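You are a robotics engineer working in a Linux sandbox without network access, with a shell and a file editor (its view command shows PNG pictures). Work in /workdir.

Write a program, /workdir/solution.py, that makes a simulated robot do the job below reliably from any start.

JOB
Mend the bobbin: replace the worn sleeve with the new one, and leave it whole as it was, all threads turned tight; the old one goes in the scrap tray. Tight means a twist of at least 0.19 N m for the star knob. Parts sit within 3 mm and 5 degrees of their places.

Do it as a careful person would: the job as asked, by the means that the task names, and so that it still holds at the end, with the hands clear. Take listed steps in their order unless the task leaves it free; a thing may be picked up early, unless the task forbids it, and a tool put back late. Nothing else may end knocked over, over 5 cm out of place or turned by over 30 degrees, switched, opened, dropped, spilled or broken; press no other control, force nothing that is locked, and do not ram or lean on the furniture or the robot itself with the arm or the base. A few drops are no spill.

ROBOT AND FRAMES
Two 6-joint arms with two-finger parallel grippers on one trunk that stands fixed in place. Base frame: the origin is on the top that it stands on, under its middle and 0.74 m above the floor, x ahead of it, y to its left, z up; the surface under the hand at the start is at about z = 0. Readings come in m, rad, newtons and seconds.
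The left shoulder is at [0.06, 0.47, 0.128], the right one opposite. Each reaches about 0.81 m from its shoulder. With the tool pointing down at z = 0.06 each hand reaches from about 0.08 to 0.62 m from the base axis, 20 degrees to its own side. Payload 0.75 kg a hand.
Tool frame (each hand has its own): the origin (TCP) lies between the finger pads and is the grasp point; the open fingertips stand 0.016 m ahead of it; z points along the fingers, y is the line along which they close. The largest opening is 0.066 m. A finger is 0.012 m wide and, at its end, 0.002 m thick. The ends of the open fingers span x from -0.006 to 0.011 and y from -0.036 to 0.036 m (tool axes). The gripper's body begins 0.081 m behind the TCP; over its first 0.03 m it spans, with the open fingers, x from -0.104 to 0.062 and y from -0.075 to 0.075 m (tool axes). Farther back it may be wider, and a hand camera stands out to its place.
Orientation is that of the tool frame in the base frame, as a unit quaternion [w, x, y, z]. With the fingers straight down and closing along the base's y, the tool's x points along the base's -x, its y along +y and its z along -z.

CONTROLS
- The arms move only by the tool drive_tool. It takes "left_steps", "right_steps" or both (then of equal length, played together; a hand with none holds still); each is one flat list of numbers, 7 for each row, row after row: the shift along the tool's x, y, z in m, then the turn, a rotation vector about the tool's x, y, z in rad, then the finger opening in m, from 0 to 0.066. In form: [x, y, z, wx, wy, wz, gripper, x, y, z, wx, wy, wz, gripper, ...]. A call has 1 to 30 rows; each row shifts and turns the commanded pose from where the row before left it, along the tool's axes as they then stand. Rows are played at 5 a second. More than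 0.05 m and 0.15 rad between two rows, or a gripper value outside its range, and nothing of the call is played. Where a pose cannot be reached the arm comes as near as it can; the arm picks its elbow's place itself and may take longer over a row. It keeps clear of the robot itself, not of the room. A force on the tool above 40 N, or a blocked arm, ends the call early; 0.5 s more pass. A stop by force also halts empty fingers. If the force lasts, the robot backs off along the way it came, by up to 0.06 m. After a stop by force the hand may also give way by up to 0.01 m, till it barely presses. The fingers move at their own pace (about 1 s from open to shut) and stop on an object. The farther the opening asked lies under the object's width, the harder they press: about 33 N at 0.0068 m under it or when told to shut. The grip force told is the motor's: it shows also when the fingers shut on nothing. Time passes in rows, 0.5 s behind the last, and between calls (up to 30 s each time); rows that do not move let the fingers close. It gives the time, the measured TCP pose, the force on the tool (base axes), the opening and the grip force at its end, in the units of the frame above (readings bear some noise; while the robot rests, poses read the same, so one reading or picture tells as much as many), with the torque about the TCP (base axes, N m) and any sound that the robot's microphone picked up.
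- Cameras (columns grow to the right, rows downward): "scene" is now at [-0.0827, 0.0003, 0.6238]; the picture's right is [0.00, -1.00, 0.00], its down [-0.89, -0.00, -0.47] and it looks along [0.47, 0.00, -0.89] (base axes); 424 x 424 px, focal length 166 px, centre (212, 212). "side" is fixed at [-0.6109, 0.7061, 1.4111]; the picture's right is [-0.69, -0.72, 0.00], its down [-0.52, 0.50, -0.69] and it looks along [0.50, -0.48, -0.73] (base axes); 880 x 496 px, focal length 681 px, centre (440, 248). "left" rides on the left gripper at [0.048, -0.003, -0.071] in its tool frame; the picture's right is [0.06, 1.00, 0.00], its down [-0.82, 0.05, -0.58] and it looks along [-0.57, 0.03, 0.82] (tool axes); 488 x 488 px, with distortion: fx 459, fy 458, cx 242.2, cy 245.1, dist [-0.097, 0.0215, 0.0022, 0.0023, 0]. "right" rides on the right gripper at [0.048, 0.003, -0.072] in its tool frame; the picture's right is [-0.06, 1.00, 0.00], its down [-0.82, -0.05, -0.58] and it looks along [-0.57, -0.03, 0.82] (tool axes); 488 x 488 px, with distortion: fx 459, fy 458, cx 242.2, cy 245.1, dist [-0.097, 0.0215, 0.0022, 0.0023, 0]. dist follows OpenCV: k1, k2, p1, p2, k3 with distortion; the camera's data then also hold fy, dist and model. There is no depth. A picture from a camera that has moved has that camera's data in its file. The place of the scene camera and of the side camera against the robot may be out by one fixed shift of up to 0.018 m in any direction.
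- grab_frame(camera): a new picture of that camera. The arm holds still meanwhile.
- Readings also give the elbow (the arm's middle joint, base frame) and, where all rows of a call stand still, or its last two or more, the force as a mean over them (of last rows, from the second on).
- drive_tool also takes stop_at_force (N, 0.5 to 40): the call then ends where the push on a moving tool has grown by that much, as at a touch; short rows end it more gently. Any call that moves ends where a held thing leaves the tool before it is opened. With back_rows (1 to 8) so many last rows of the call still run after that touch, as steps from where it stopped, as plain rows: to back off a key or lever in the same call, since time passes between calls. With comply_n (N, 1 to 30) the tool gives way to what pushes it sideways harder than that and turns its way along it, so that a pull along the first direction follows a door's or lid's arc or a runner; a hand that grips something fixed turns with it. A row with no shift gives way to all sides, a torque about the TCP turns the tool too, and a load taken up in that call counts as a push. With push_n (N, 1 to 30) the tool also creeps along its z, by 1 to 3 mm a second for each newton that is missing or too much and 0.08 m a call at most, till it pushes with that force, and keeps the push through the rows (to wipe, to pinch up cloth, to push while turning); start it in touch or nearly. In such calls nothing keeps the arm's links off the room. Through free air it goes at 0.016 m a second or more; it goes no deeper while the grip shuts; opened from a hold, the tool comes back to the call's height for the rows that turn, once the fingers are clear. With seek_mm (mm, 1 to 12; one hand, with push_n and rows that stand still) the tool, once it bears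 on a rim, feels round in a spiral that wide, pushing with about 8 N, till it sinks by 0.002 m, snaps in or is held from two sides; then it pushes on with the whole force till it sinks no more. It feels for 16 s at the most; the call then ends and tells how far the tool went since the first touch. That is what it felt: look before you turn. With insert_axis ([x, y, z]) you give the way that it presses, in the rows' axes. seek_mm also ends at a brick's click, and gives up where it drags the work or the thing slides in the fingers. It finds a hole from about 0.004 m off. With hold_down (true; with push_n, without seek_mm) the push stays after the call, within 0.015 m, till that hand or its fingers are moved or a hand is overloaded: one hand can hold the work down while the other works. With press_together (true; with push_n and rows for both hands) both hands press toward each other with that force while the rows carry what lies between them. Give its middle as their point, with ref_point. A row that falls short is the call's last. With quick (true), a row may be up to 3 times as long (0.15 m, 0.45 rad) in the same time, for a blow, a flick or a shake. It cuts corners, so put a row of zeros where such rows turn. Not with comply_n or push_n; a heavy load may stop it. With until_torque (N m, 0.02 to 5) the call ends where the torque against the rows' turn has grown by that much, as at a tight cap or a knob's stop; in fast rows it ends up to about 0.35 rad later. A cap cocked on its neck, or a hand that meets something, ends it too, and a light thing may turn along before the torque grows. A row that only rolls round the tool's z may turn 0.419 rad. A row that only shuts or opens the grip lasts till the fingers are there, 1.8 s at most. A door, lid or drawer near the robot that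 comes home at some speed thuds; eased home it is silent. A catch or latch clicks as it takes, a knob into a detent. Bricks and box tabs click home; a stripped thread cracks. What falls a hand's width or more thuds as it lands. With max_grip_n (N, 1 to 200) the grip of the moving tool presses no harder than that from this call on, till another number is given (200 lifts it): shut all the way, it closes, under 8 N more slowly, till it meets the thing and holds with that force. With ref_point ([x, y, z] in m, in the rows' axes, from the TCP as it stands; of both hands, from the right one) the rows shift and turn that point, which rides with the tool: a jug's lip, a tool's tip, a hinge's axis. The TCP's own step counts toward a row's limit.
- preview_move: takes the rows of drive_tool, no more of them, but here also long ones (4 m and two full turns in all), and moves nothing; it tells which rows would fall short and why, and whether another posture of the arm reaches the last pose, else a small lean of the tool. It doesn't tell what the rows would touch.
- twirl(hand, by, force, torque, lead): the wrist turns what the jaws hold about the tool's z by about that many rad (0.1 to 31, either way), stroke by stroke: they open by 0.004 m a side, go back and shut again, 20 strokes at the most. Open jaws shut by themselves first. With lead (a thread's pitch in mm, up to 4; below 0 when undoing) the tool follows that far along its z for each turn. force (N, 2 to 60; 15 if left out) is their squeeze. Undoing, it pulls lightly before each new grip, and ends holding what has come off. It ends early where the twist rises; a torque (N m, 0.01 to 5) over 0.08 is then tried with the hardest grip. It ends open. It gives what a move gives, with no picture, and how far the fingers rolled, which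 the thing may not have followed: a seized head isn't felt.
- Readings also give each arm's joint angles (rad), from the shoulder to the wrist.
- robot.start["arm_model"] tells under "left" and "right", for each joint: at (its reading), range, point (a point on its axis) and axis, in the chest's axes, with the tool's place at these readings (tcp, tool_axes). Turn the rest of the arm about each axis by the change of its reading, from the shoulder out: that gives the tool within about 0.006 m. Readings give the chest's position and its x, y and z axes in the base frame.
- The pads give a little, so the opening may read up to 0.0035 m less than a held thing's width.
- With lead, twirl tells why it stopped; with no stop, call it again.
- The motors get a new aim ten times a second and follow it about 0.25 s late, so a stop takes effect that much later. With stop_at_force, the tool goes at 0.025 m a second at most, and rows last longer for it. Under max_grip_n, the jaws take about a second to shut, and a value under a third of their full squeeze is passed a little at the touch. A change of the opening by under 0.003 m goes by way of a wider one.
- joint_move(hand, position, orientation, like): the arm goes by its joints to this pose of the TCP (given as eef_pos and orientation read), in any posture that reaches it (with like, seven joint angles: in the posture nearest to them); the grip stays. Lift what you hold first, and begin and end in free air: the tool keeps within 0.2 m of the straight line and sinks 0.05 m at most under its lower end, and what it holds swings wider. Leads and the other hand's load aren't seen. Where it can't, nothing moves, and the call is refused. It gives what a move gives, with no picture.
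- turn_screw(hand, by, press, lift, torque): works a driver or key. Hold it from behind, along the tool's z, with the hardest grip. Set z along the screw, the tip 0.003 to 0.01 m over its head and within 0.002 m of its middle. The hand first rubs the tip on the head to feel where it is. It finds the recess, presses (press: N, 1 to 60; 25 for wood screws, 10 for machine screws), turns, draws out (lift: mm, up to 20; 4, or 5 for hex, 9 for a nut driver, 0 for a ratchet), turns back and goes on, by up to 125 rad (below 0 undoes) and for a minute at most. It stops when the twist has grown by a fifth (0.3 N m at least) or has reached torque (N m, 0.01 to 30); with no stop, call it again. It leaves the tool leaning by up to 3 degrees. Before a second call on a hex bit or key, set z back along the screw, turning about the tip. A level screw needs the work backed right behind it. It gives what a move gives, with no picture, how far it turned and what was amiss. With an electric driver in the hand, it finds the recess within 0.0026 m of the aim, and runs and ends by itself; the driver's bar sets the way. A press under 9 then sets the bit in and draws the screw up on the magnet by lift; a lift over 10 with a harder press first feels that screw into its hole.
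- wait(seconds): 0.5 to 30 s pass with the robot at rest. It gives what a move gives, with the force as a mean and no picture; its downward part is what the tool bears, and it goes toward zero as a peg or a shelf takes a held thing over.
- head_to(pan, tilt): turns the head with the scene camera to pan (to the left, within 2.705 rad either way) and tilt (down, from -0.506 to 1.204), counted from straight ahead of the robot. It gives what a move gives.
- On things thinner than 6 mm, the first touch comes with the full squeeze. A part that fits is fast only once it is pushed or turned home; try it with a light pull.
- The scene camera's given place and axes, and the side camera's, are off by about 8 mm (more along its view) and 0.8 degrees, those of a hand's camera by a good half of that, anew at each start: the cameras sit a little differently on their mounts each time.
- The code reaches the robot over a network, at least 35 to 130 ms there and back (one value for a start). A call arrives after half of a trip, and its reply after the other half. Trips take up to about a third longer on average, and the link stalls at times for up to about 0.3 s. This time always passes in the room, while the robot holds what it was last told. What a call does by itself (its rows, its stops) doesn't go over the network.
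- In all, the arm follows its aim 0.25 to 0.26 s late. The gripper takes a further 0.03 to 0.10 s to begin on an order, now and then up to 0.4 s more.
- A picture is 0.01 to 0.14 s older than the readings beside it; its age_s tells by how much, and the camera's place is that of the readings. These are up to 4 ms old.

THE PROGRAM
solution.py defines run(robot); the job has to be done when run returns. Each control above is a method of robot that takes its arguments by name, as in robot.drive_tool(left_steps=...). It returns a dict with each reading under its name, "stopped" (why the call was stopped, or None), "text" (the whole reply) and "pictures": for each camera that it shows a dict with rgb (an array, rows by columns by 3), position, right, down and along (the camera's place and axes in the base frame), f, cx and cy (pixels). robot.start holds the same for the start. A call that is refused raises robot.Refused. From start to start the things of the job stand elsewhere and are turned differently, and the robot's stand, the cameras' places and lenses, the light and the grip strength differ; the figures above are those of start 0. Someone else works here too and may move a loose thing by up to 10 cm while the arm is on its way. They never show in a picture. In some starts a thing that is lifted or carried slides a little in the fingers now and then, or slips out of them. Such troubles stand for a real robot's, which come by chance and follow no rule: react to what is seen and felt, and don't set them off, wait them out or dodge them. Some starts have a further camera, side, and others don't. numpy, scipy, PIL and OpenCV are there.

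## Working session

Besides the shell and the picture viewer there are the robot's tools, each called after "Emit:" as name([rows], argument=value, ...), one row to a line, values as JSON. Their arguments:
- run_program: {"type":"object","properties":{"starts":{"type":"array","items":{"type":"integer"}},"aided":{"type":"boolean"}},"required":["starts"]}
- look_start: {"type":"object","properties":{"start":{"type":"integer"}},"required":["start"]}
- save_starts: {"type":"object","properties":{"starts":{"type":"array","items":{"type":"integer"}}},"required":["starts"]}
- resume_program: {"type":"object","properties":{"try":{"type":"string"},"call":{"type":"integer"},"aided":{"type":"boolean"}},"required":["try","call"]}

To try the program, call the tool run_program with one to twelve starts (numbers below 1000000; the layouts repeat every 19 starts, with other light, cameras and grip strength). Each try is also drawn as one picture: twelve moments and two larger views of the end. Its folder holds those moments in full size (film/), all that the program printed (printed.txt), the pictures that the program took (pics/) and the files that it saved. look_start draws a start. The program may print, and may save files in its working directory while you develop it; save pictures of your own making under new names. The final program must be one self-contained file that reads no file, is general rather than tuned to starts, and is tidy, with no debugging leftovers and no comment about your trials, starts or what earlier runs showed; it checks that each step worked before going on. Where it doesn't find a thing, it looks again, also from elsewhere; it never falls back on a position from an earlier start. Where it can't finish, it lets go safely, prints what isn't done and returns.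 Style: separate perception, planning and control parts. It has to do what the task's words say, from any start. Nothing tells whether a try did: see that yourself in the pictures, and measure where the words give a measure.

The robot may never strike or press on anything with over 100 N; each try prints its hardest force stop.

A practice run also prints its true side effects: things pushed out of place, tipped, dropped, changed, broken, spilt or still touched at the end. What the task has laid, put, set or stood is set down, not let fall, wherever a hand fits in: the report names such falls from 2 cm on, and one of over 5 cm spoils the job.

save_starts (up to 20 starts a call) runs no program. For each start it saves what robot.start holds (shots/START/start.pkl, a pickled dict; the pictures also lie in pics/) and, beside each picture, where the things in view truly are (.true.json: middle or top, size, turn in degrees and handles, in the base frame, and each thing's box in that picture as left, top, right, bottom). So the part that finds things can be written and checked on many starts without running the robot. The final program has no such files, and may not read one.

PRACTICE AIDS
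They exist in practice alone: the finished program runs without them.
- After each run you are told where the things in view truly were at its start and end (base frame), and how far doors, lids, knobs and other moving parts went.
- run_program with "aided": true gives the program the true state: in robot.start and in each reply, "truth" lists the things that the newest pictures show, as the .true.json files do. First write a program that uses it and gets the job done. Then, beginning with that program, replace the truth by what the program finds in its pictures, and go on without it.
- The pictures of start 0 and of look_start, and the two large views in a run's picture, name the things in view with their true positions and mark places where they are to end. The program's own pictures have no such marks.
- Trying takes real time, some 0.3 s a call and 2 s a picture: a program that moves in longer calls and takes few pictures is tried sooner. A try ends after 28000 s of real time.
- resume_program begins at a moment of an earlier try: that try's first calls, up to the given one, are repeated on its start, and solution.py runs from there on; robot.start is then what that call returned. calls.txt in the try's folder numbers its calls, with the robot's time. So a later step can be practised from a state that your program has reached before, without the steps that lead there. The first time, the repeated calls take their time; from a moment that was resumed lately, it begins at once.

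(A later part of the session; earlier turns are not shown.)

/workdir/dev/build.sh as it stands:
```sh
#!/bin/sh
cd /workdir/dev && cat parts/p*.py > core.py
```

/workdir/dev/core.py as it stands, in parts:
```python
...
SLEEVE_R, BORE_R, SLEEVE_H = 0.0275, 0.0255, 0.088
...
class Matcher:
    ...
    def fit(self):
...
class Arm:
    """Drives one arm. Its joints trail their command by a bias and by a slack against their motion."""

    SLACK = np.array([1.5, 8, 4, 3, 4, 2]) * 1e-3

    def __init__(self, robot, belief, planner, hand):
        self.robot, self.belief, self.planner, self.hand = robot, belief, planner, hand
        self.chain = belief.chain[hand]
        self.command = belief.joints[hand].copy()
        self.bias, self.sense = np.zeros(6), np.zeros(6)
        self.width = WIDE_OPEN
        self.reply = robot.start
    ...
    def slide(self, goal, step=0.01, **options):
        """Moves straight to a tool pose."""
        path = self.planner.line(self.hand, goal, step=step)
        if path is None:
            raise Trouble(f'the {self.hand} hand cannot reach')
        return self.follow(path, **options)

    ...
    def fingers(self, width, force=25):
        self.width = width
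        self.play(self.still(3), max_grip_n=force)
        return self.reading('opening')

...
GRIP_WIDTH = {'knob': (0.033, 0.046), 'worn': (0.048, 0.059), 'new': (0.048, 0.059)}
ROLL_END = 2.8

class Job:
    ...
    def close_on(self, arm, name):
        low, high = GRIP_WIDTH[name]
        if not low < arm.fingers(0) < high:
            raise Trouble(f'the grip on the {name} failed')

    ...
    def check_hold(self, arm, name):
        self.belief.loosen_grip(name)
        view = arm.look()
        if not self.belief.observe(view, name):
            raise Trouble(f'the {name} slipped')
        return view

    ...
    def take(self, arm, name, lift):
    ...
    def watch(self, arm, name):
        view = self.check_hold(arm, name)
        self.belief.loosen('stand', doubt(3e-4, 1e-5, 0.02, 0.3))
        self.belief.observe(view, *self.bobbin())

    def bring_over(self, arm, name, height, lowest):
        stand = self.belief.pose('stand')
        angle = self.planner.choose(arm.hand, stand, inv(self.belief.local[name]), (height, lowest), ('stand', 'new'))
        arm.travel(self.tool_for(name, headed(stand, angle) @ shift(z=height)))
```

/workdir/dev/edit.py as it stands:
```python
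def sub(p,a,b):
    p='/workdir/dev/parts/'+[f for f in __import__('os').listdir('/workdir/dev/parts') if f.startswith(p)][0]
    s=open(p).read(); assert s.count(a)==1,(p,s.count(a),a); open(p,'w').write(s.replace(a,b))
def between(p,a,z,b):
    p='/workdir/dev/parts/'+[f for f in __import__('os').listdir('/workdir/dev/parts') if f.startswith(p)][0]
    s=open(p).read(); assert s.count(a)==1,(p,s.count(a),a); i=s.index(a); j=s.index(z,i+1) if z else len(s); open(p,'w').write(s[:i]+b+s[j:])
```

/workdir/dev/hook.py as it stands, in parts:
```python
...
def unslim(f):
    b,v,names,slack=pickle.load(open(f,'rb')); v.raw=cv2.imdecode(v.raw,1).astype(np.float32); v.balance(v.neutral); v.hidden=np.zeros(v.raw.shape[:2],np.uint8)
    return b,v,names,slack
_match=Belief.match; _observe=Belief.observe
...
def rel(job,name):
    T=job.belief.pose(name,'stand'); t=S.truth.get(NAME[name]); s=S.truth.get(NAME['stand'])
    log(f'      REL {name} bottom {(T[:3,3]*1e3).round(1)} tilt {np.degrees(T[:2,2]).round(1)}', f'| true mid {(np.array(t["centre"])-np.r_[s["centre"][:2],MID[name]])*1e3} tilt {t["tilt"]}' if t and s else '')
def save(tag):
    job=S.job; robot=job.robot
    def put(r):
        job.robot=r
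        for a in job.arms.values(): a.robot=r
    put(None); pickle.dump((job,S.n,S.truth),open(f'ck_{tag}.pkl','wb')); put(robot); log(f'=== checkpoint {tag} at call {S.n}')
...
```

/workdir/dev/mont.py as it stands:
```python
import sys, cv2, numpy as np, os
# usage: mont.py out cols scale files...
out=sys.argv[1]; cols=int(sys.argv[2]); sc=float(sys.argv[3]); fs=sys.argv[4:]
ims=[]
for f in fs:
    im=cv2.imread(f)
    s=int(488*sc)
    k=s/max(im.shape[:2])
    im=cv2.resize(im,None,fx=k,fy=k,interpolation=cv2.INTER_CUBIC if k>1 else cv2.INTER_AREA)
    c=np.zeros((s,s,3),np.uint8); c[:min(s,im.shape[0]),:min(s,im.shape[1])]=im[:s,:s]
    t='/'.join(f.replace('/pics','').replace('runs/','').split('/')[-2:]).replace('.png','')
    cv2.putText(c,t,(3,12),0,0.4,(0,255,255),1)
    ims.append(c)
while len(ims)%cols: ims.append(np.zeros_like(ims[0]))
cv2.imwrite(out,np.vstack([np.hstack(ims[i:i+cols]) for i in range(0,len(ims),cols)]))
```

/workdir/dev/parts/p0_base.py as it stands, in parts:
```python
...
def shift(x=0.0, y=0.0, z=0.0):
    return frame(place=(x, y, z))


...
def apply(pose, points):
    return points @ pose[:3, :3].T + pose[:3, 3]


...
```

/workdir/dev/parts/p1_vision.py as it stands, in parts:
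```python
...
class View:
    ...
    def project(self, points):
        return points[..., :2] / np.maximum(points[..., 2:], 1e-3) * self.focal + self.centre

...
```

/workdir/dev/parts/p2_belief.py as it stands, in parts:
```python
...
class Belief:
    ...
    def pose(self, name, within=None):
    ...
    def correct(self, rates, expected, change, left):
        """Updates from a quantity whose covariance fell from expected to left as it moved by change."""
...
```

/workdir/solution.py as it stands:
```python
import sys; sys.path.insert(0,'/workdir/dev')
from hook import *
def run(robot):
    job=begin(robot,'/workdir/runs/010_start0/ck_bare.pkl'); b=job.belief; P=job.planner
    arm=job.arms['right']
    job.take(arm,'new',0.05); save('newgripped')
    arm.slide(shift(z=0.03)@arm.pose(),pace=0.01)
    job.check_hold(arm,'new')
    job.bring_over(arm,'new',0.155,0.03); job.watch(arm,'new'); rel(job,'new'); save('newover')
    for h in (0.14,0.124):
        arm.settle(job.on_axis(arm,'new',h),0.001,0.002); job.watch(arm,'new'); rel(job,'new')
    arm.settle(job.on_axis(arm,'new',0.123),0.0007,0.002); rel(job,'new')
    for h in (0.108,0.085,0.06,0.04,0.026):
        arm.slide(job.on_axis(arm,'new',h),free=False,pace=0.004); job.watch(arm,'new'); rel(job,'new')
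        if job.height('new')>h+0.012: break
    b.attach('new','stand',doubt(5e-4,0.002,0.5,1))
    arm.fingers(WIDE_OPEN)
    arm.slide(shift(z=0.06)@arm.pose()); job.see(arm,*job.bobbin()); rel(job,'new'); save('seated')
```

```bash
cd /workdir/runs/011_start0; cut -c1-250 log.txt; cd /workdir; python3 dev/mont.py pics/m.png 4 1.0 runs/011_start0/fit/*.jpg
```

```text
[154] t=342.3 right rows 26 sum [-107.2  209.   166.4] roll -0.67 g 0.066  -> [0.2583, -0.2764, 0.1436] j7 0.131 F [-1.0, -1.5, 1.4] T [-0.01, 0.01, -0.01] op 0.0654 0.0 
      lead [0.3, -9.9, -0.9, 4.1, 7.1, -0.1] moved [747.0, 608.0, 108.5, 29.1, -170.3, 76.9] sense [1, 1, 1, 1, -1, 1] bias [-5.0, -4.0, -18.0, -3.0, 8.0, 4.0]
   fit right 155 new 0.63 n=144 each [0.63] |u| 1.3 [-3.7  5.3 -0.6][-0.1 -0.  -0.1] 0.14s
      new: [ 0.2491 -0.2713  0.0439] tilt 0.02 yaw 0  | true [0.248, -0.271, 0.044] tilt 0 yaw -35.0
[156] t=344.3 right rows 6 sum [-11.1   9.9  26.2] roll -0.01 g 0.066  -> [0.2502, -0.2736, 0.1162] j7 0.138 F [1.2, 0.5, 3.2] T [-0.23, 0.11, 0.08] op 0.0654 0.1 
      lead [2.3, -4.8, -2.2, 4.9, 5.6, 1.5] moved [19.9, 22.1, 68.6, 10.9, -91.4, 6.2] sense [1, 1, 1, 1, -1, 1] bias [-1.0, -18.0, -5.0, 1.0, 11.0, -2.0]
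   fit right 157 new 0.65 n=144 each [0.65] |u| 0.9 [ 0.1  0.2 -0.4][-0.  0.  0.] 0.06s
      new: [ 0.2488 -0.2712  0.0438] tilt 0.02 yaw 0  | true [0.248, -0.271, 0.044] tilt 0 yaw -35.0
[158] t=345.9 right rows 4 sum [-9.2  1.8 13.9] roll -0.01 g 0.066  -> [0.249, -0.2719, 0.0976] j7 0.134 F [-2.0, -2.3, 0.4] T [0.09, -0.24, 0.03] op 0.0654 0.1 
      lead [-0.2, -9.9, -4.0, 1.6, 7.6, 0.8] moved [3.8, 32.3, 25.3, 4.7, -49.4, -6.1] sense [1, 1, 1, 1, -1, -1] bias [1.0, -13.0, -6.0, 2.0, 10.0, -1.0]
[159] t=347.1 right rows 3 sum [ 2.4 -3.6 -8.2] roll 0.01 g 0.066  -> [0.2497, -0.274, 0.0998] j7 0.14 F [1.4, 1.6, -5.4] T [0.03, 0.02, -0.02] op 0.0654 0.1 
      lead [-5.0, -25.5, -13.8, 1.4, 10.8, 0.7] moved [-0.6, -5.5, 0.0, -9.1, 6.9, 7.4] sense [-1, -1, -1, -1, 1, 1] bias [-2.0, -18.0, -8.0, -1.0, 12.0, 3.0]
[160] t=348.3 right rows 3 sum [-2.7  2.2 -0.5] roll -0.01 g 0.066  -> [0.2501, -0.2717, 0.0999] j7 0.129 F [-0.4, 0.2, -2.7] T [-0.19, 0.13, 0.04] op 0.0654 0.0 
      lead [-2.9, -24.7, -12.5, 1.0, 3.1, 4.6] moved [-4.0, -0.4, -3.3, 12.1, -5.2, -11.9] sense [-1, -1, -1, 1, -1, -1] bias [-4.0, -17.0, -10.0, 4.0, 7.0, -1.0]
[161] t=349.5 right rows 3 sum [-0.3 -1.1  7. ] roll 0.01 g 0.066  -> [0.2516, -0.2725, 0.0996] j7 0.14 F [-1.9, -0.6, 2.1] T [-0.02, 0.09, -0.05] op 0.0654 0.0 
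      lead [0.6, -9.8, -1.5, -0.9, 3.7, 5.9] moved [1.6, 1.9, -1.6, -10.4, -0.3, 10.5] sense [1, 1, 1, -1, -1, 1] bias [-1.0, -17.0, -8.0, -2.0, 7.0, 7.0]
[162] t=351.3 right rows 6 sum [-14.4   4.   26.3] roll -0.01 g 0.066  -> [0.2498, -0.272, 0.0701] j7 0.14 F [0.1, 0.0, 2.7] T [-0.22, 0.09, 0.05] op 0.0654 0.1 
      lead [-1.4, -6.2, -2.5, 4.5, 5.4, -5.5] moved [2.5, 46.1, 46.2, 4.7, -94.0, 0.7] sense [1, 1, 1, 1, -1, -1] bias [-1.0, -18.0, -5.0, 2.0, 8.0, 4.0]
   fit right 163 new 0.71 n=126 each [0.71] |u| 0.5 [0.1 0.2 0.1][-0.  0.  0.] 0.06s
      new: [ 0.249  -0.271   0.0438] tilt 0.01 yaw 0  | true [0.248, -0.271, 0.044] tilt 0 yaw -35.0
[164] t=353.0 right rows 3 sum [0. 0. 0.] roll 0.00 g 0.0 {'max_grip_n': 25} -> [0.249, -0.2713, 0.0699] j7 0.136 F [-0.8, -0.6, 5.4] T [-0.07, -0.21, 0.01] op 0.0522 20.0 
      lead [-1.9, -7.8, -1.8, -0.3, 4.3, -1.8] moved [-0.4, -0.6, 0.7, 4.3, 0.6, -3.7] sense [1, 1, 1, 1, -1, -1] bias [-3.0, -14.0, -6.0, 1.0, 9.0, -3.0]
   fit right 165 new 0.52 n=113 each [0.52] |u| 0.8 [-1.1  1.2 -0.2][0. 0. 0.] 0.14s
      new: [ 0.2482 -0.2697  0.0436] tilt 0.04 yaw -0 | in right: [-36.3  -0.3  60.4] ax [ 0.513  0.002 -0.858] | true [0.247, -0.27, 0.044] tilt 0 yaw -35.0
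=== checkpoint newgripped at call 165
[166] t=355.3 right rows 7 sum [ 17.1  -0.8 -32.1] roll 0.00 g 0.0  -> [0.2483, -0.2717, 0.098] j7 0.136 F [1.6, 0.9, -4.9] T [0.17, -0.2, 0.04] op 0.052 20.2 
      lead [-1.3, -27.6, -13.3, 2.9, 13.1, 3.8] moved [-0.2, -45.3, -39.6, 1.6, 93.2, -0.9] sense [1, -1, -1, 1, 1, 1] bias [-3.0, -14.0, -6.0, 1.0, 9.0, -3.0]
   fit right 167 new 0.60 n=112 each [0.6] |u| 0.2 [-0.1  0.2 -0. ][0.1 0.1 0. ] 0.13s
      new: [ 0.2473 -0.2704  0.0717] tilt 0.51 yaw 0 | in right: [-36.4  -0.   60.4] ax [ 0.514 -0.001 -0.858] | true [0.246, -0.27, 0.072] tilt 0 yaw -35.0
[168] t=362.4 right rows 30 sum [ 41.7 131.7 -58.9] roll 0.77 g 0.0  -> [0.2137, -0.1581, 0.1686] j7 1.065 F [-4.6, -5.9, -2.0] T [-0.06, -0.05, 0.02] op 0.0511 24.8 
[169] t=367.1 right rows 21 sum [ 73.5 113.6 -27.2] roll 0.35 g 0.0  -> [0.2149, -0.0312, 0.2209] j7 1.614 F [-5.3, -9.1, -4.3] T [0.13, -0.19, -0.11] op 0.0511 24.5 
      lead [2.6, -1.6, -28.4, 6.3, 14.4, 11.8] moved [223.4, 167.6, -692.2, 488.0, -5.4, 1477.2] sense [1, 1, -1, 1, 1, 1] bias [-3.0, -20.0, -9.0, -0.0, 9.0, 2.0]
   fit right 170 new 0.54 n=109 each [0.54] |u| 2.1 [1.8 1.3 0. ][-0.6  0.7  0. ] 0.12s
      new: [ 0.2204 -0.0327  0.1988] tilt 0.52 yaw -70 | in right: [-38.2  -0.1  59.3] ax [ 0.5   -0.    -0.866] | true [0.219, -0.033, 0.199] tilt 1 yaw -101.0
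   fit right 170 stand 0.72 n=79 each [0.72] |u| 0.6 [-0.8 -0.9 -0. ][-0.1 -0.   0.1] 0.05s
      stand: [ 0.2175 -0.0276  0.0665] tilt 0.13 yaw 0  | true [0.214, -0.029, 0.067] tilt 0 yaw -90.0
      REL new bottom [  3.2  -4.5 154.9] tilt [ 0.5 -0.4] | true mid [  5.  -4. 155.] tilt 1
=== checkpoint newover at call 170
[171] t=368.8 right rows 4 sum [-4.   2.8 17.8] roll -0.00 g 0.0  -> [0.2109, -0.025, 0.2086] j7 1.614 F [1.6, 0.8, 3.4] T [-0.12, 0.16, 0.08] op 0.0511 25.0 
      lead [1.1, -1.1, -13.1, 0.2, 7.7, 2.8] moved [18.8, 8.0, 25.2, -12.0, -44.7, -0.3] sense [1, 1, 1, -1, -1, -1] bias [1.0, -10.0, -24.0, 3.0, 10.0, 10.0]
[172] t=370.0 right rows 3 sum [-3.1 -2.6  1.2] roll 0.00 g 0.0  -> [0.2102, -0.0268, 0.2052] j7 1.606 F [1.6, 1.8, 2.6] T [0.08, 0.0, -0.02] op 0.0511 24.9 
      lead [-3.1, -3.6, -12.3, 1.1, 12.0, 5.7] moved [-0.2, 3.0, 6.5, -1.1, 5.0, -7.9] sense [-1, 1, 1, -1, 1, -1] bias [-0.0, -9.0, -17.0, 3.0, 12.0, 5.0]
   fit right 173 new 0.57 n=109 each [0.57] |u| 0.1 [-0. -0. -0.][-0.1  0.1 -0. ] 0.13s
      new: [ 0.2168 -0.0279  0.1828] tilt 0.18 yaw -70 | in right: [-38.2  -0.1  59.3] ax [ 0.499  0.    -0.867] | true [0.214, -0.029, 0.183] tilt 1 yaw -101.0
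   fit right 173 stand 0.71 n=90 each [0.71] |u| 0.2 [-0.   0.1  0.1][ 0.  -0.  -0.1] 0.05s
      stand: [ 0.2173 -0.0276  0.0665] tilt 0.13 yaw 0  | true [0.214, -0.029, 0.067] tilt 0 yaw -90.0
      REL new bottom [ -0.4  -0.5 138.6] tilt [0.1 0.2] | true mid [  0.   0. 139.] tilt 1
[174] t=371.7 right rows 4 sum [-5.9  2.6 13. ] roll -0.00 g 0.0  -> [0.2114, -0.0262, 0.1887] j7 1.583 F [1.5, 2.6, 2.8] T [-0.24, 0.04, 0.13] op 0.0511 25.0 
      lead [-1.2, -8.6, -10.9, 5.0, 4.2, -0.2] moved [-2.6, 6.5, 45.2, 3.6, -44.7, -20.6] sense [-1, 1, 1, 1, -1, -1] bias [-2.0, -12.0, -16.0, 4.0, 8.0, 8.0]
[175] t=372.9 right rows 3 sum [ 4.6 -2.6 -7. ] roll -0.02 g 0.0  -> [0.2107, -0.0265, 0.1873] j7 1.576 F [6.5, 10.8, 1.9] T [-0.15, 0.17, 0.1] op 0.0511 25.1 
      lead [-0.3, -26.2, -16.9, 4.1, 11.7, 1.5] moved [3.9, -3.3, 7.4, -7.3, -7.3, -7.6] sense [1, -1, 1, -1, -1, -1] bias [0.0, -17.0, -15.0, 2.0, 8.0, 2.0]
[176] t=374.1 right rows 3 sum [ 2.5 -0.2 -5.5] roll 0.00 g 0.0  -> [0.2098, -0.0272, 0.1904] j7 1.58 F [-0.3, 1.9, -5.4] T [0.13, -0.23, -0.13] op 0.0511 24.5 
      lead [-4.4, -27.4, -22.8, 10.7, 13.5, 4.8] moved [-0.9, -0.4, -8.1, 4.5, 13.8, 2.4] sense [-1, -1, -1, 1, 1, 1] bias [-2.0, -18.0, -21.0, 7.0, 16.0, 3.0]
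   fit right 177 new 0.57 n=109 each [0.57] |u| 0.1 [-0.1  0.1  0. ][ 0.1  0.1 -0. ] 0.22s
      new: [ 0.2163 -0.0281  0.1679] tilt 0.18 yaw -69 | in right: [-38.2   0.   59.3] ax [ 0.499 -0.002 -0.867] | true [0.214, -0.029, 0.168] tilt 1 yaw -101.0
   fit right 177 stand 0.67 n=92 each [0.67] |u| 0.5 [-0.1  0.1 -0.1][ 0.  -0.  -0.1] 0.05s
      stand: [ 0.217  -0.0275  0.0665] tilt 0.13 yaw 0  | true [0.214, -0.029, 0.067] tilt 0 yaw -90.0
      REL new bottom [ -0.8  -0.7 123.9] tilt [0.1 0.2] | true mid [  0.   0. 124.] tilt 1
[178] t=375.6 right rows 3 sum [-5.4  2.3  9.5] roll 0.01 g 0.0  -> [0.2102, -0.0261, 0.1909] j7 1.573 F [-0.2, 0.0, 0.3] T [-0.06, 0.02, 0.03] op 0.0511 25.0 
      lead [-4.7, -9.7, -12.4, 8.8, 5.4, 4.1] moved [-0.7, -1.1, -0.1, 2.7, -5.1, -7.4] sense [-1, 1, 1, 1, -1, -1] bias [-3.0, -19.0, -19.0, 8.0, 9.0, 3.0]
[179] t=376.8 right rows 3 sum [-2.4 -0.3  1.3] roll 0.01 g 0.0  -> [0.2109, -0.0264, 0.1904] j7 1.578 F [-0.9, 0.8, 1.1] T [-0.06, 0.14, 0.05] op 0.0511 24.7 
      lead [-5.0, -8.3, -9.8, 5.4, 5.6, 7.2] moved [0.1, 0.4, -0.3, -4.5, -0.2, 4.2] sense [-1, 1, 1, -1, -1, 1] bias [-3.0, -18.0, -16.0, 6.0, 9.0, 6.0]
      REL new bottom [  0.7   0.3 124.2] tilt [-0.2 -0.1] | true mid [  1.   0. 124.] tilt 0
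[180] t=378.8 right rows 7 sum [-6.2  0.1 14.4] roll -0.00 g 0.0  -> [0.2092, -0.0257, 0.1817] j7 1.56 F [2.5, 2.0, 10.0] T [-0.35, 0.08, 0.12] op 0.0504 23.2 
      lead [-3.5, -1.8, 1.3, -0.9, -4.0, -4.8] moved [-1.9, -0.2, 34.2, 16.3, -31.6, -16.4] sense [-1, 1, 1, 1, -1, -1] bias [-4.0, -16.0, -14.0, 8.0, 10.0, 5.0]
   fit right 181 new 0.39 n=106 each [0.39] |u| 0.8 [2.2 1.7 0.3][ 1.4 -1.9  0. ] 0.13s
      new: [ 0.2163 -0.027   0.1598] tilt 1.75 yaw -70 | in right: [-40.5  -0.1  57.7] ax [ 0.534  0.    -0.845] | true [0.214, -0.028, 0.16] tilt 1 yaw -101.0
   fit right 181 stand 0.51 n=76 each [0.51] |u| 0.3 [-0.1 -0.1 -0.1][ 0.  0. -0.] 0.05s
      stand: [ 0.2169 -0.0276  0.0665] tilt 0.13 yaw 0  | true [0.214, -0.029, 0.067] tilt 0 yaw -90.0
      REL new bottom [  0.7   0.1 115.9] tilt [-1.5  0.7] | true mid [  0.   1. 116.] tilt 1
[182] t=381.5 right rows 9 sum [-11.6   0.6  20.2] roll 0.00 g 0.0  -> [0.2012, -0.0205, 0.1714] j7 1.499 F [-0.7, 3.1, 18.4] T [-0.26, 0.05, 0.1] op 0.0516 25.0 
      lead [-16.7, 16.8, 9.5, -21.0, -2.9, -2.8] moved [-2.0, -5.5, 63.9, 66.1, -66.4, -61.3] sense [-1, 1, 1, 1, -1, -1] bias [-4.0, -16.0, -14.0, 8.0, 10.0, 5.0]
   fit right 183 new 0.18 n=90 each [0.18] |u| 1.4 [-0.5 -0.3 -0.8][ 0.4 -1.   0.1] 0.21s
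      new: [ 0.2079 -0.0198  0.1495] tilt 2.65 yaw -69 | in right: [-40.5  -0.1  57.7] ax [ 0.534  0.    -0.845] | true [0.209, -0.024, 0.153] tilt 10 yaw -101.0
      NOT SEEN
```

View /workdir/pics/m.png

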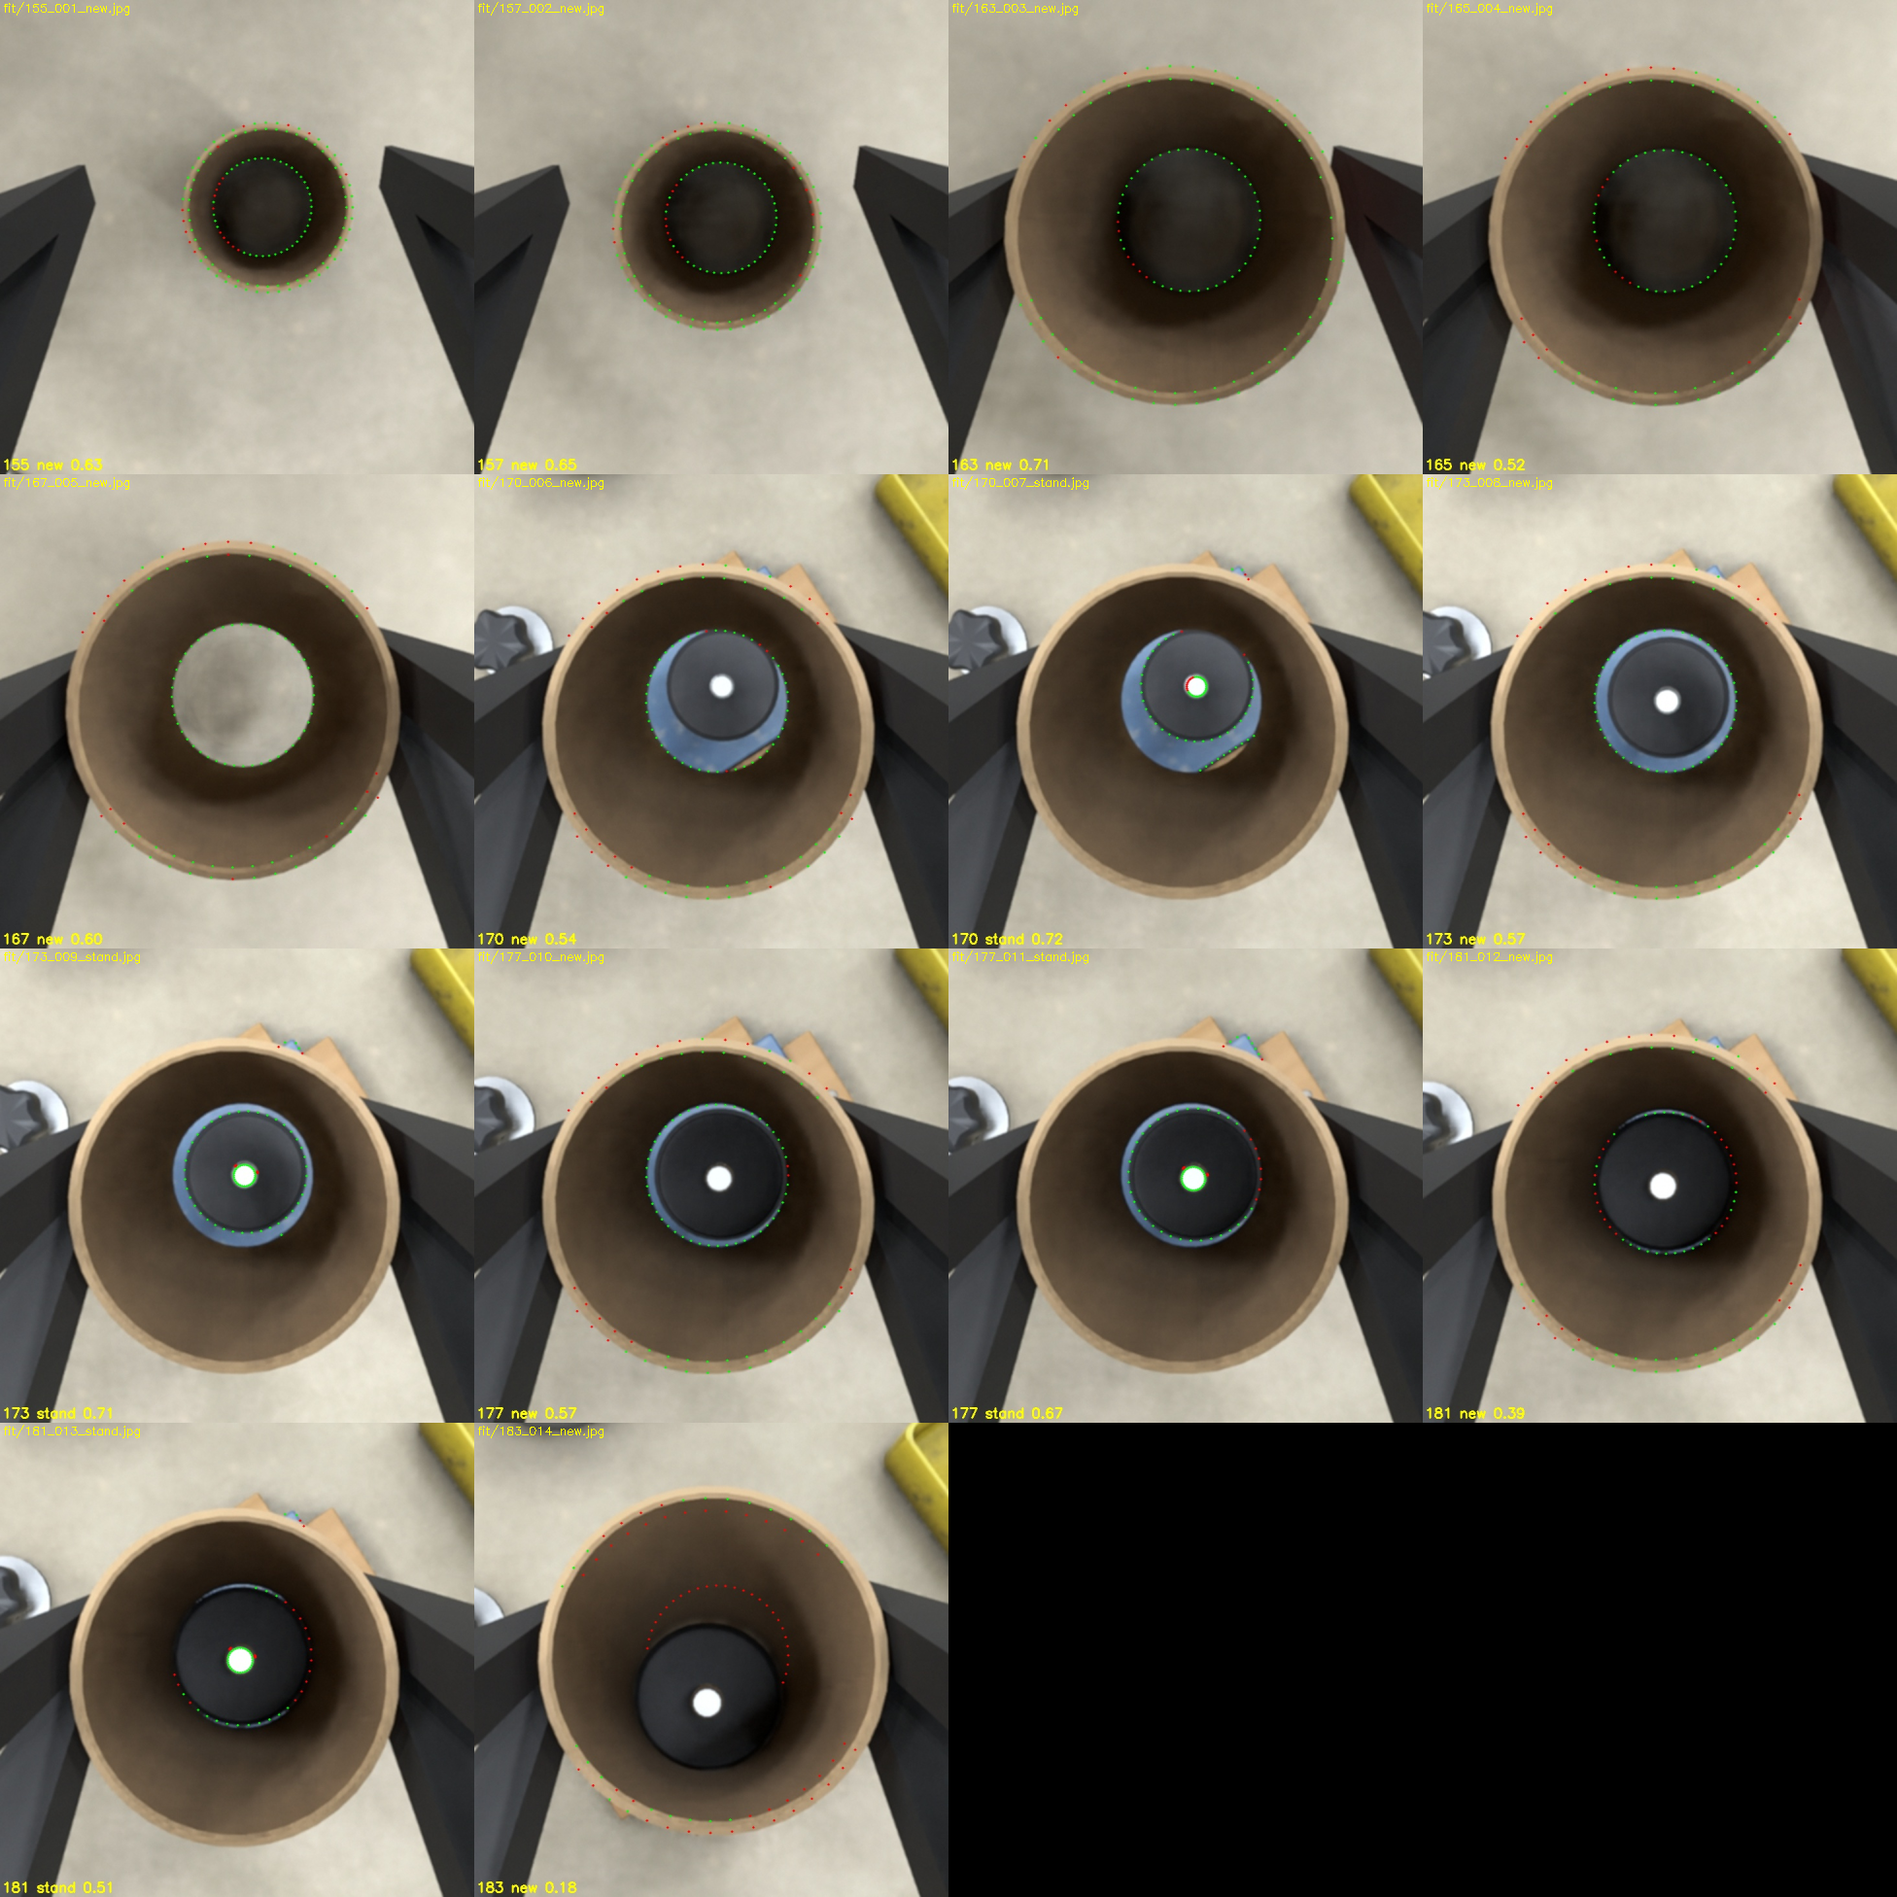

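```bash
cd /workdir; cat > dev/t5.py <<'E'
import sys; sys.path.insert(0,'/workdir/dev')
from hook import *
import hook, glob
ims=[]
for c in (163,167,173,177,181):
    f=glob.glob(f'runs/011_start0/fit/{c}_*new.pkl')[0]
    b,v,names,slack=unslim(f); fit=hook._match(b,v,names,slack); b.correct(*fit.evidence)
    T=b.pose('new','right eye')
    for z,lab in ((SLEEVE_H,'top'),(0,'bot')):
        ang=np.radians(np.arange(0,360,3)); r=np.arange(0.022,0.030,0.00005)
        pts=np.stack([np.cos(ang)[:,None]*r,np.sin(ang)[:,None]*r,z+0*ang[:,None]*r],-1)
        px=v.project(apply(T,pts)).astype(np.float32)
        im=cv2.remap(v.raw,px,None,cv2.INTER_CUBIC)
        ims.append(cv2.resize(im.transpose(1,0,2),None,fx=3,fy=1.5))
        g=np.linalg.norm(np.diff(cv2.GaussianBlur(im,(0,0),1.5),axis=1),axis=2); g[:,r[:-1]>(0.0263 if z else 0.027)]=0; g[:,r[:-1]<0.0243]=0
        rr=r[g.argmax(1)]; A=np.c_[np.ones_like(ang),np.cos(ang),np.sin(ang),np.cos(2*ang),np.sin(2*ang)]
        x=np.linalg.lstsq(A,rr,rcond=None)[0]
        yaxis=b.pose('right','new')[:3,1]
        print(c,lab,(x*1e3).round(2),'finger dir deg',np.degrees(np.arctan2(yaxis[1],yaxis[0])).round())
cv2.imwrite('pics/m.png',np.vstack([np.hstack(ims[0::2]),np.hstack(ims[1::2])])[:,:,::-1])
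E
python3 dev/t5.py; python3 - <<'E'
import cv2,glob,numpy as np
ims=[]
for c in (177,181):
    im=cv2.imread(glob.glob(f'/workdir/runs/011_start0/fit/{c}_*stand.jpg')[0])[180:500,210:530]
    ims.append(cv2.resize((255*(im/255.)**0.6).astype(np.uint8),None,fx=2.8,fy=2.8,interpolation=cv2.INTER_CUBIC))
cv2.imwrite('/workdir/pics/m2.png',np.hstack(ims))
E
```

```text
163 top [25.45  0.03  0.05 -0.    0.  ] finger dir deg 130.0
163 bot [25.71  0.13  0.01  0.07 -0.07] finger dir deg 130.0
167 top [25.34 -0.13  0.1   0.1   0.23] finger dir deg 130.0
167 bot [25.52 -0.01  0.    0.08  0.26] finger dir deg 130.0
173 top [25.21 -0.1   0.11  0.04  0.32] finger dir deg 130.0
173 bot [25.45 -0.03 -0.01  0.03  0.33] finger dir deg 130.0
177 top [25.21 -0.14  0.14  0.05  0.32] finger dir deg 130.0
177 bot [25.49  0.03 -0.09  0.03  0.33] finger dir deg 130.0
181 top [25.07 -0.21  0.26  0.09  0.44] finger dir deg 130.0
181 bot [24.87 -0.34  0.08 -0.02  0.35] finger dir deg 130.0[ WARN:0@0.820] global loadsave.cpp:1063 imwrite_ Unsupported depth image for selected encoder is fallbacked to CV_8U.
```

View /workdir/pics/m2.png

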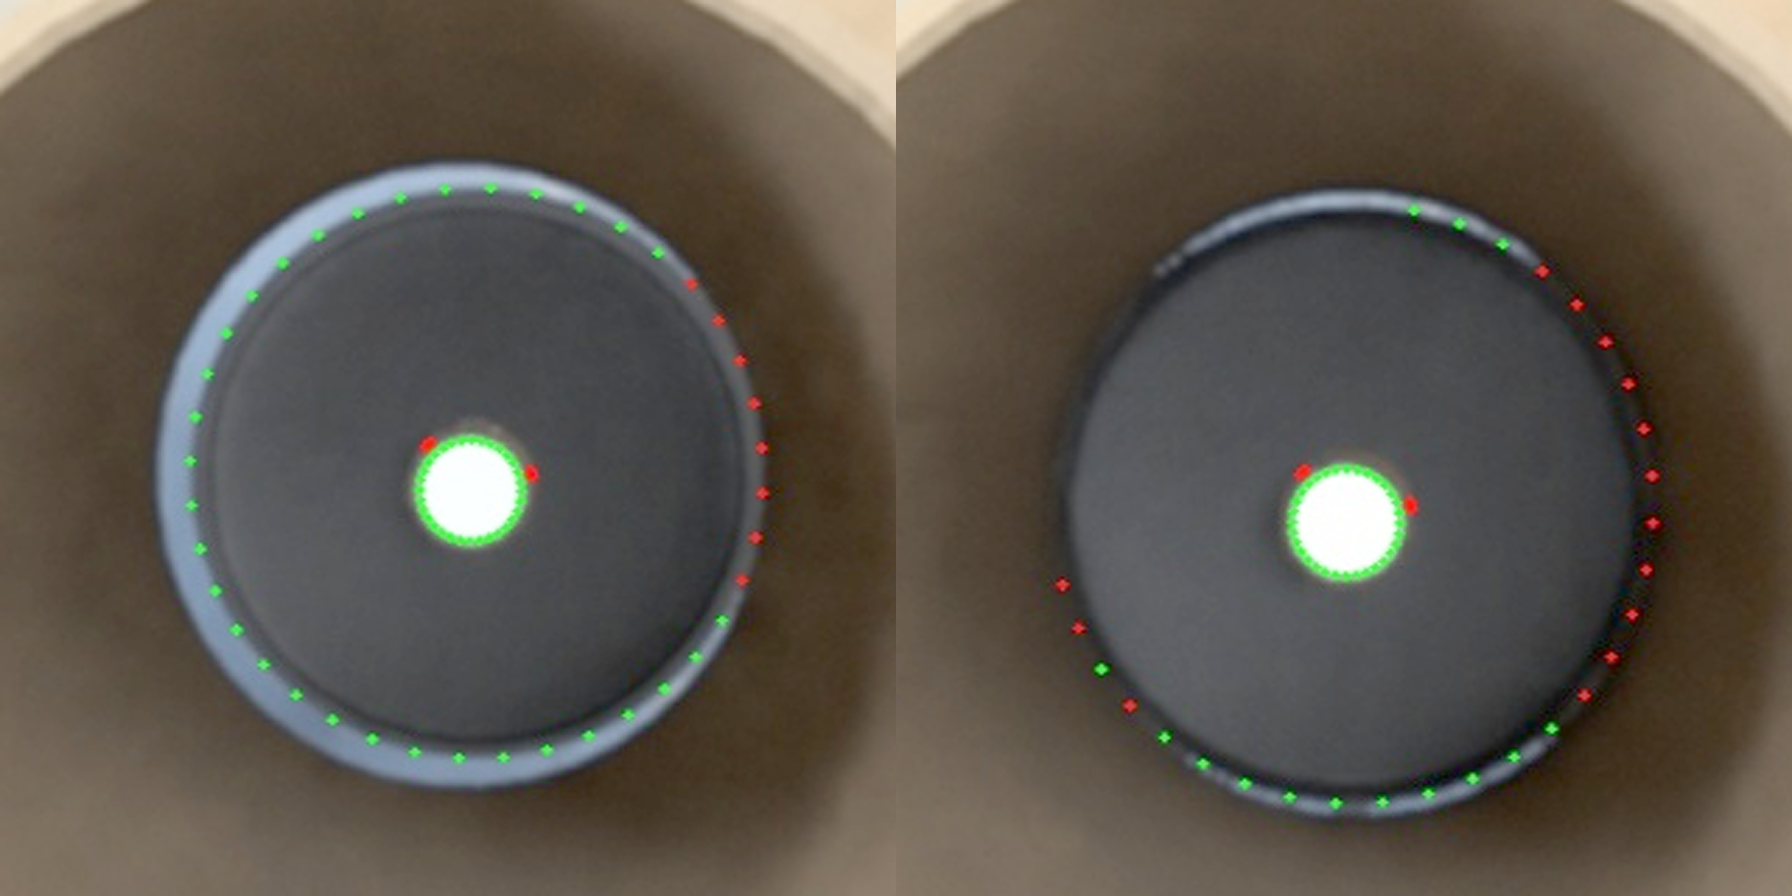

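```bash
cd /workdir; cat > dev/ex.py <<'E'
import sys; sys.path.insert(0,'/workdir/dev')
from edit import *
sub('p6',"ROLL_END = 2.8","GRIP_FORCE = {'knob': 25, 'worn': 7, 'new': 7}\nROLL_END = 2.8")
sub('p6',"if not low < arm.fingers(0) < high:","if not low < arm.fingers(0, GRIP_FORCE[name]) < high:")
sub('p5',"SLACK = np.array([1.5, 8, 4, 3, 4, 2]) * 1e-3","SLACK = np.array([2, 9, 5, 2, 3, 1.5]) * 1e-3")
E
python3 dev/ex.py; dev/build.sh; cat >> solution.py <<'E'
    job.take(arm,'knob',0.05); save('knobgripped')
    arm.slide(shift(z=0.03)@arm.pose(),pace=0.01)
    job.check_hold(arm,'knob')
    job.bring_over(arm,'knob',0.155,0.119); job.watch(arm,'knob'); rel(job,'knob'); save('knobover')
E
```

```text
(no output)
```

Emit:
resume_program(try="010_start0", call=153, aided=true)

```text
start 0: the program crashed; ended at 400 s after 39 calls; force stops 0; side effects: none; picture: runs/012_start0/film.png
truly, at the start (base frame, m): new sleeve middle [0.248, -0.271, 0.044], turned -35.0 degrees; star knob middle [0.215, -0.03, 0.135], turned -90.0 degrees; worn sleeve middle [0.215, -0.03, 0.074], turned -90.0 degrees; drum scrap top [0.215, 0.2, 0.004], turned -87.0 degrees; bobbin stand middle [0.215, -0.03, 0.067], turned -90.0 degrees; scrap tray middle [0.215, 0.2, 0.018], turned -87.0 degrees; leaflet middle [0.548, -0.406, 0.133], turned -87.0 degrees
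truly, at the end (base frame, m): new sleeve middle [0.214, -0.029, 0.074], turned -106.0 degrees; star knob middle [0.111, -0.138, 0.016], turned 74.0 degrees; worn sleeve middle [0.215, 0.206, 0.048], turned -120.0 degrees; drum scrap top [0.215, 0.2, 0.004], turned -87.0 degrees; bobbin stand middle [0.214, -0.029, 0.067], turned -90.0 degrees; scrap tray middle [0.215, 0.2, 0.018], turned -87.0 degrees
Traceback (most recent call last):
  File "solution.py", line 19, in run
    job.take(arm,'knob',0.05); save('knobgripped')
    ~~~~~~~~^^^^^^^^^^^^^^^^^
  File "/workdir/dev/core.py", line 1161, in take
    self.see(arm, *names)
    ~~~~~~~~^^^^^^^^^^^^^
  File "/workdir/dev/core.py", line 1065, in see
    raise Trouble(f'the {names[-1]} is not where it was')
core.Trouble: the knob is not where it was
```

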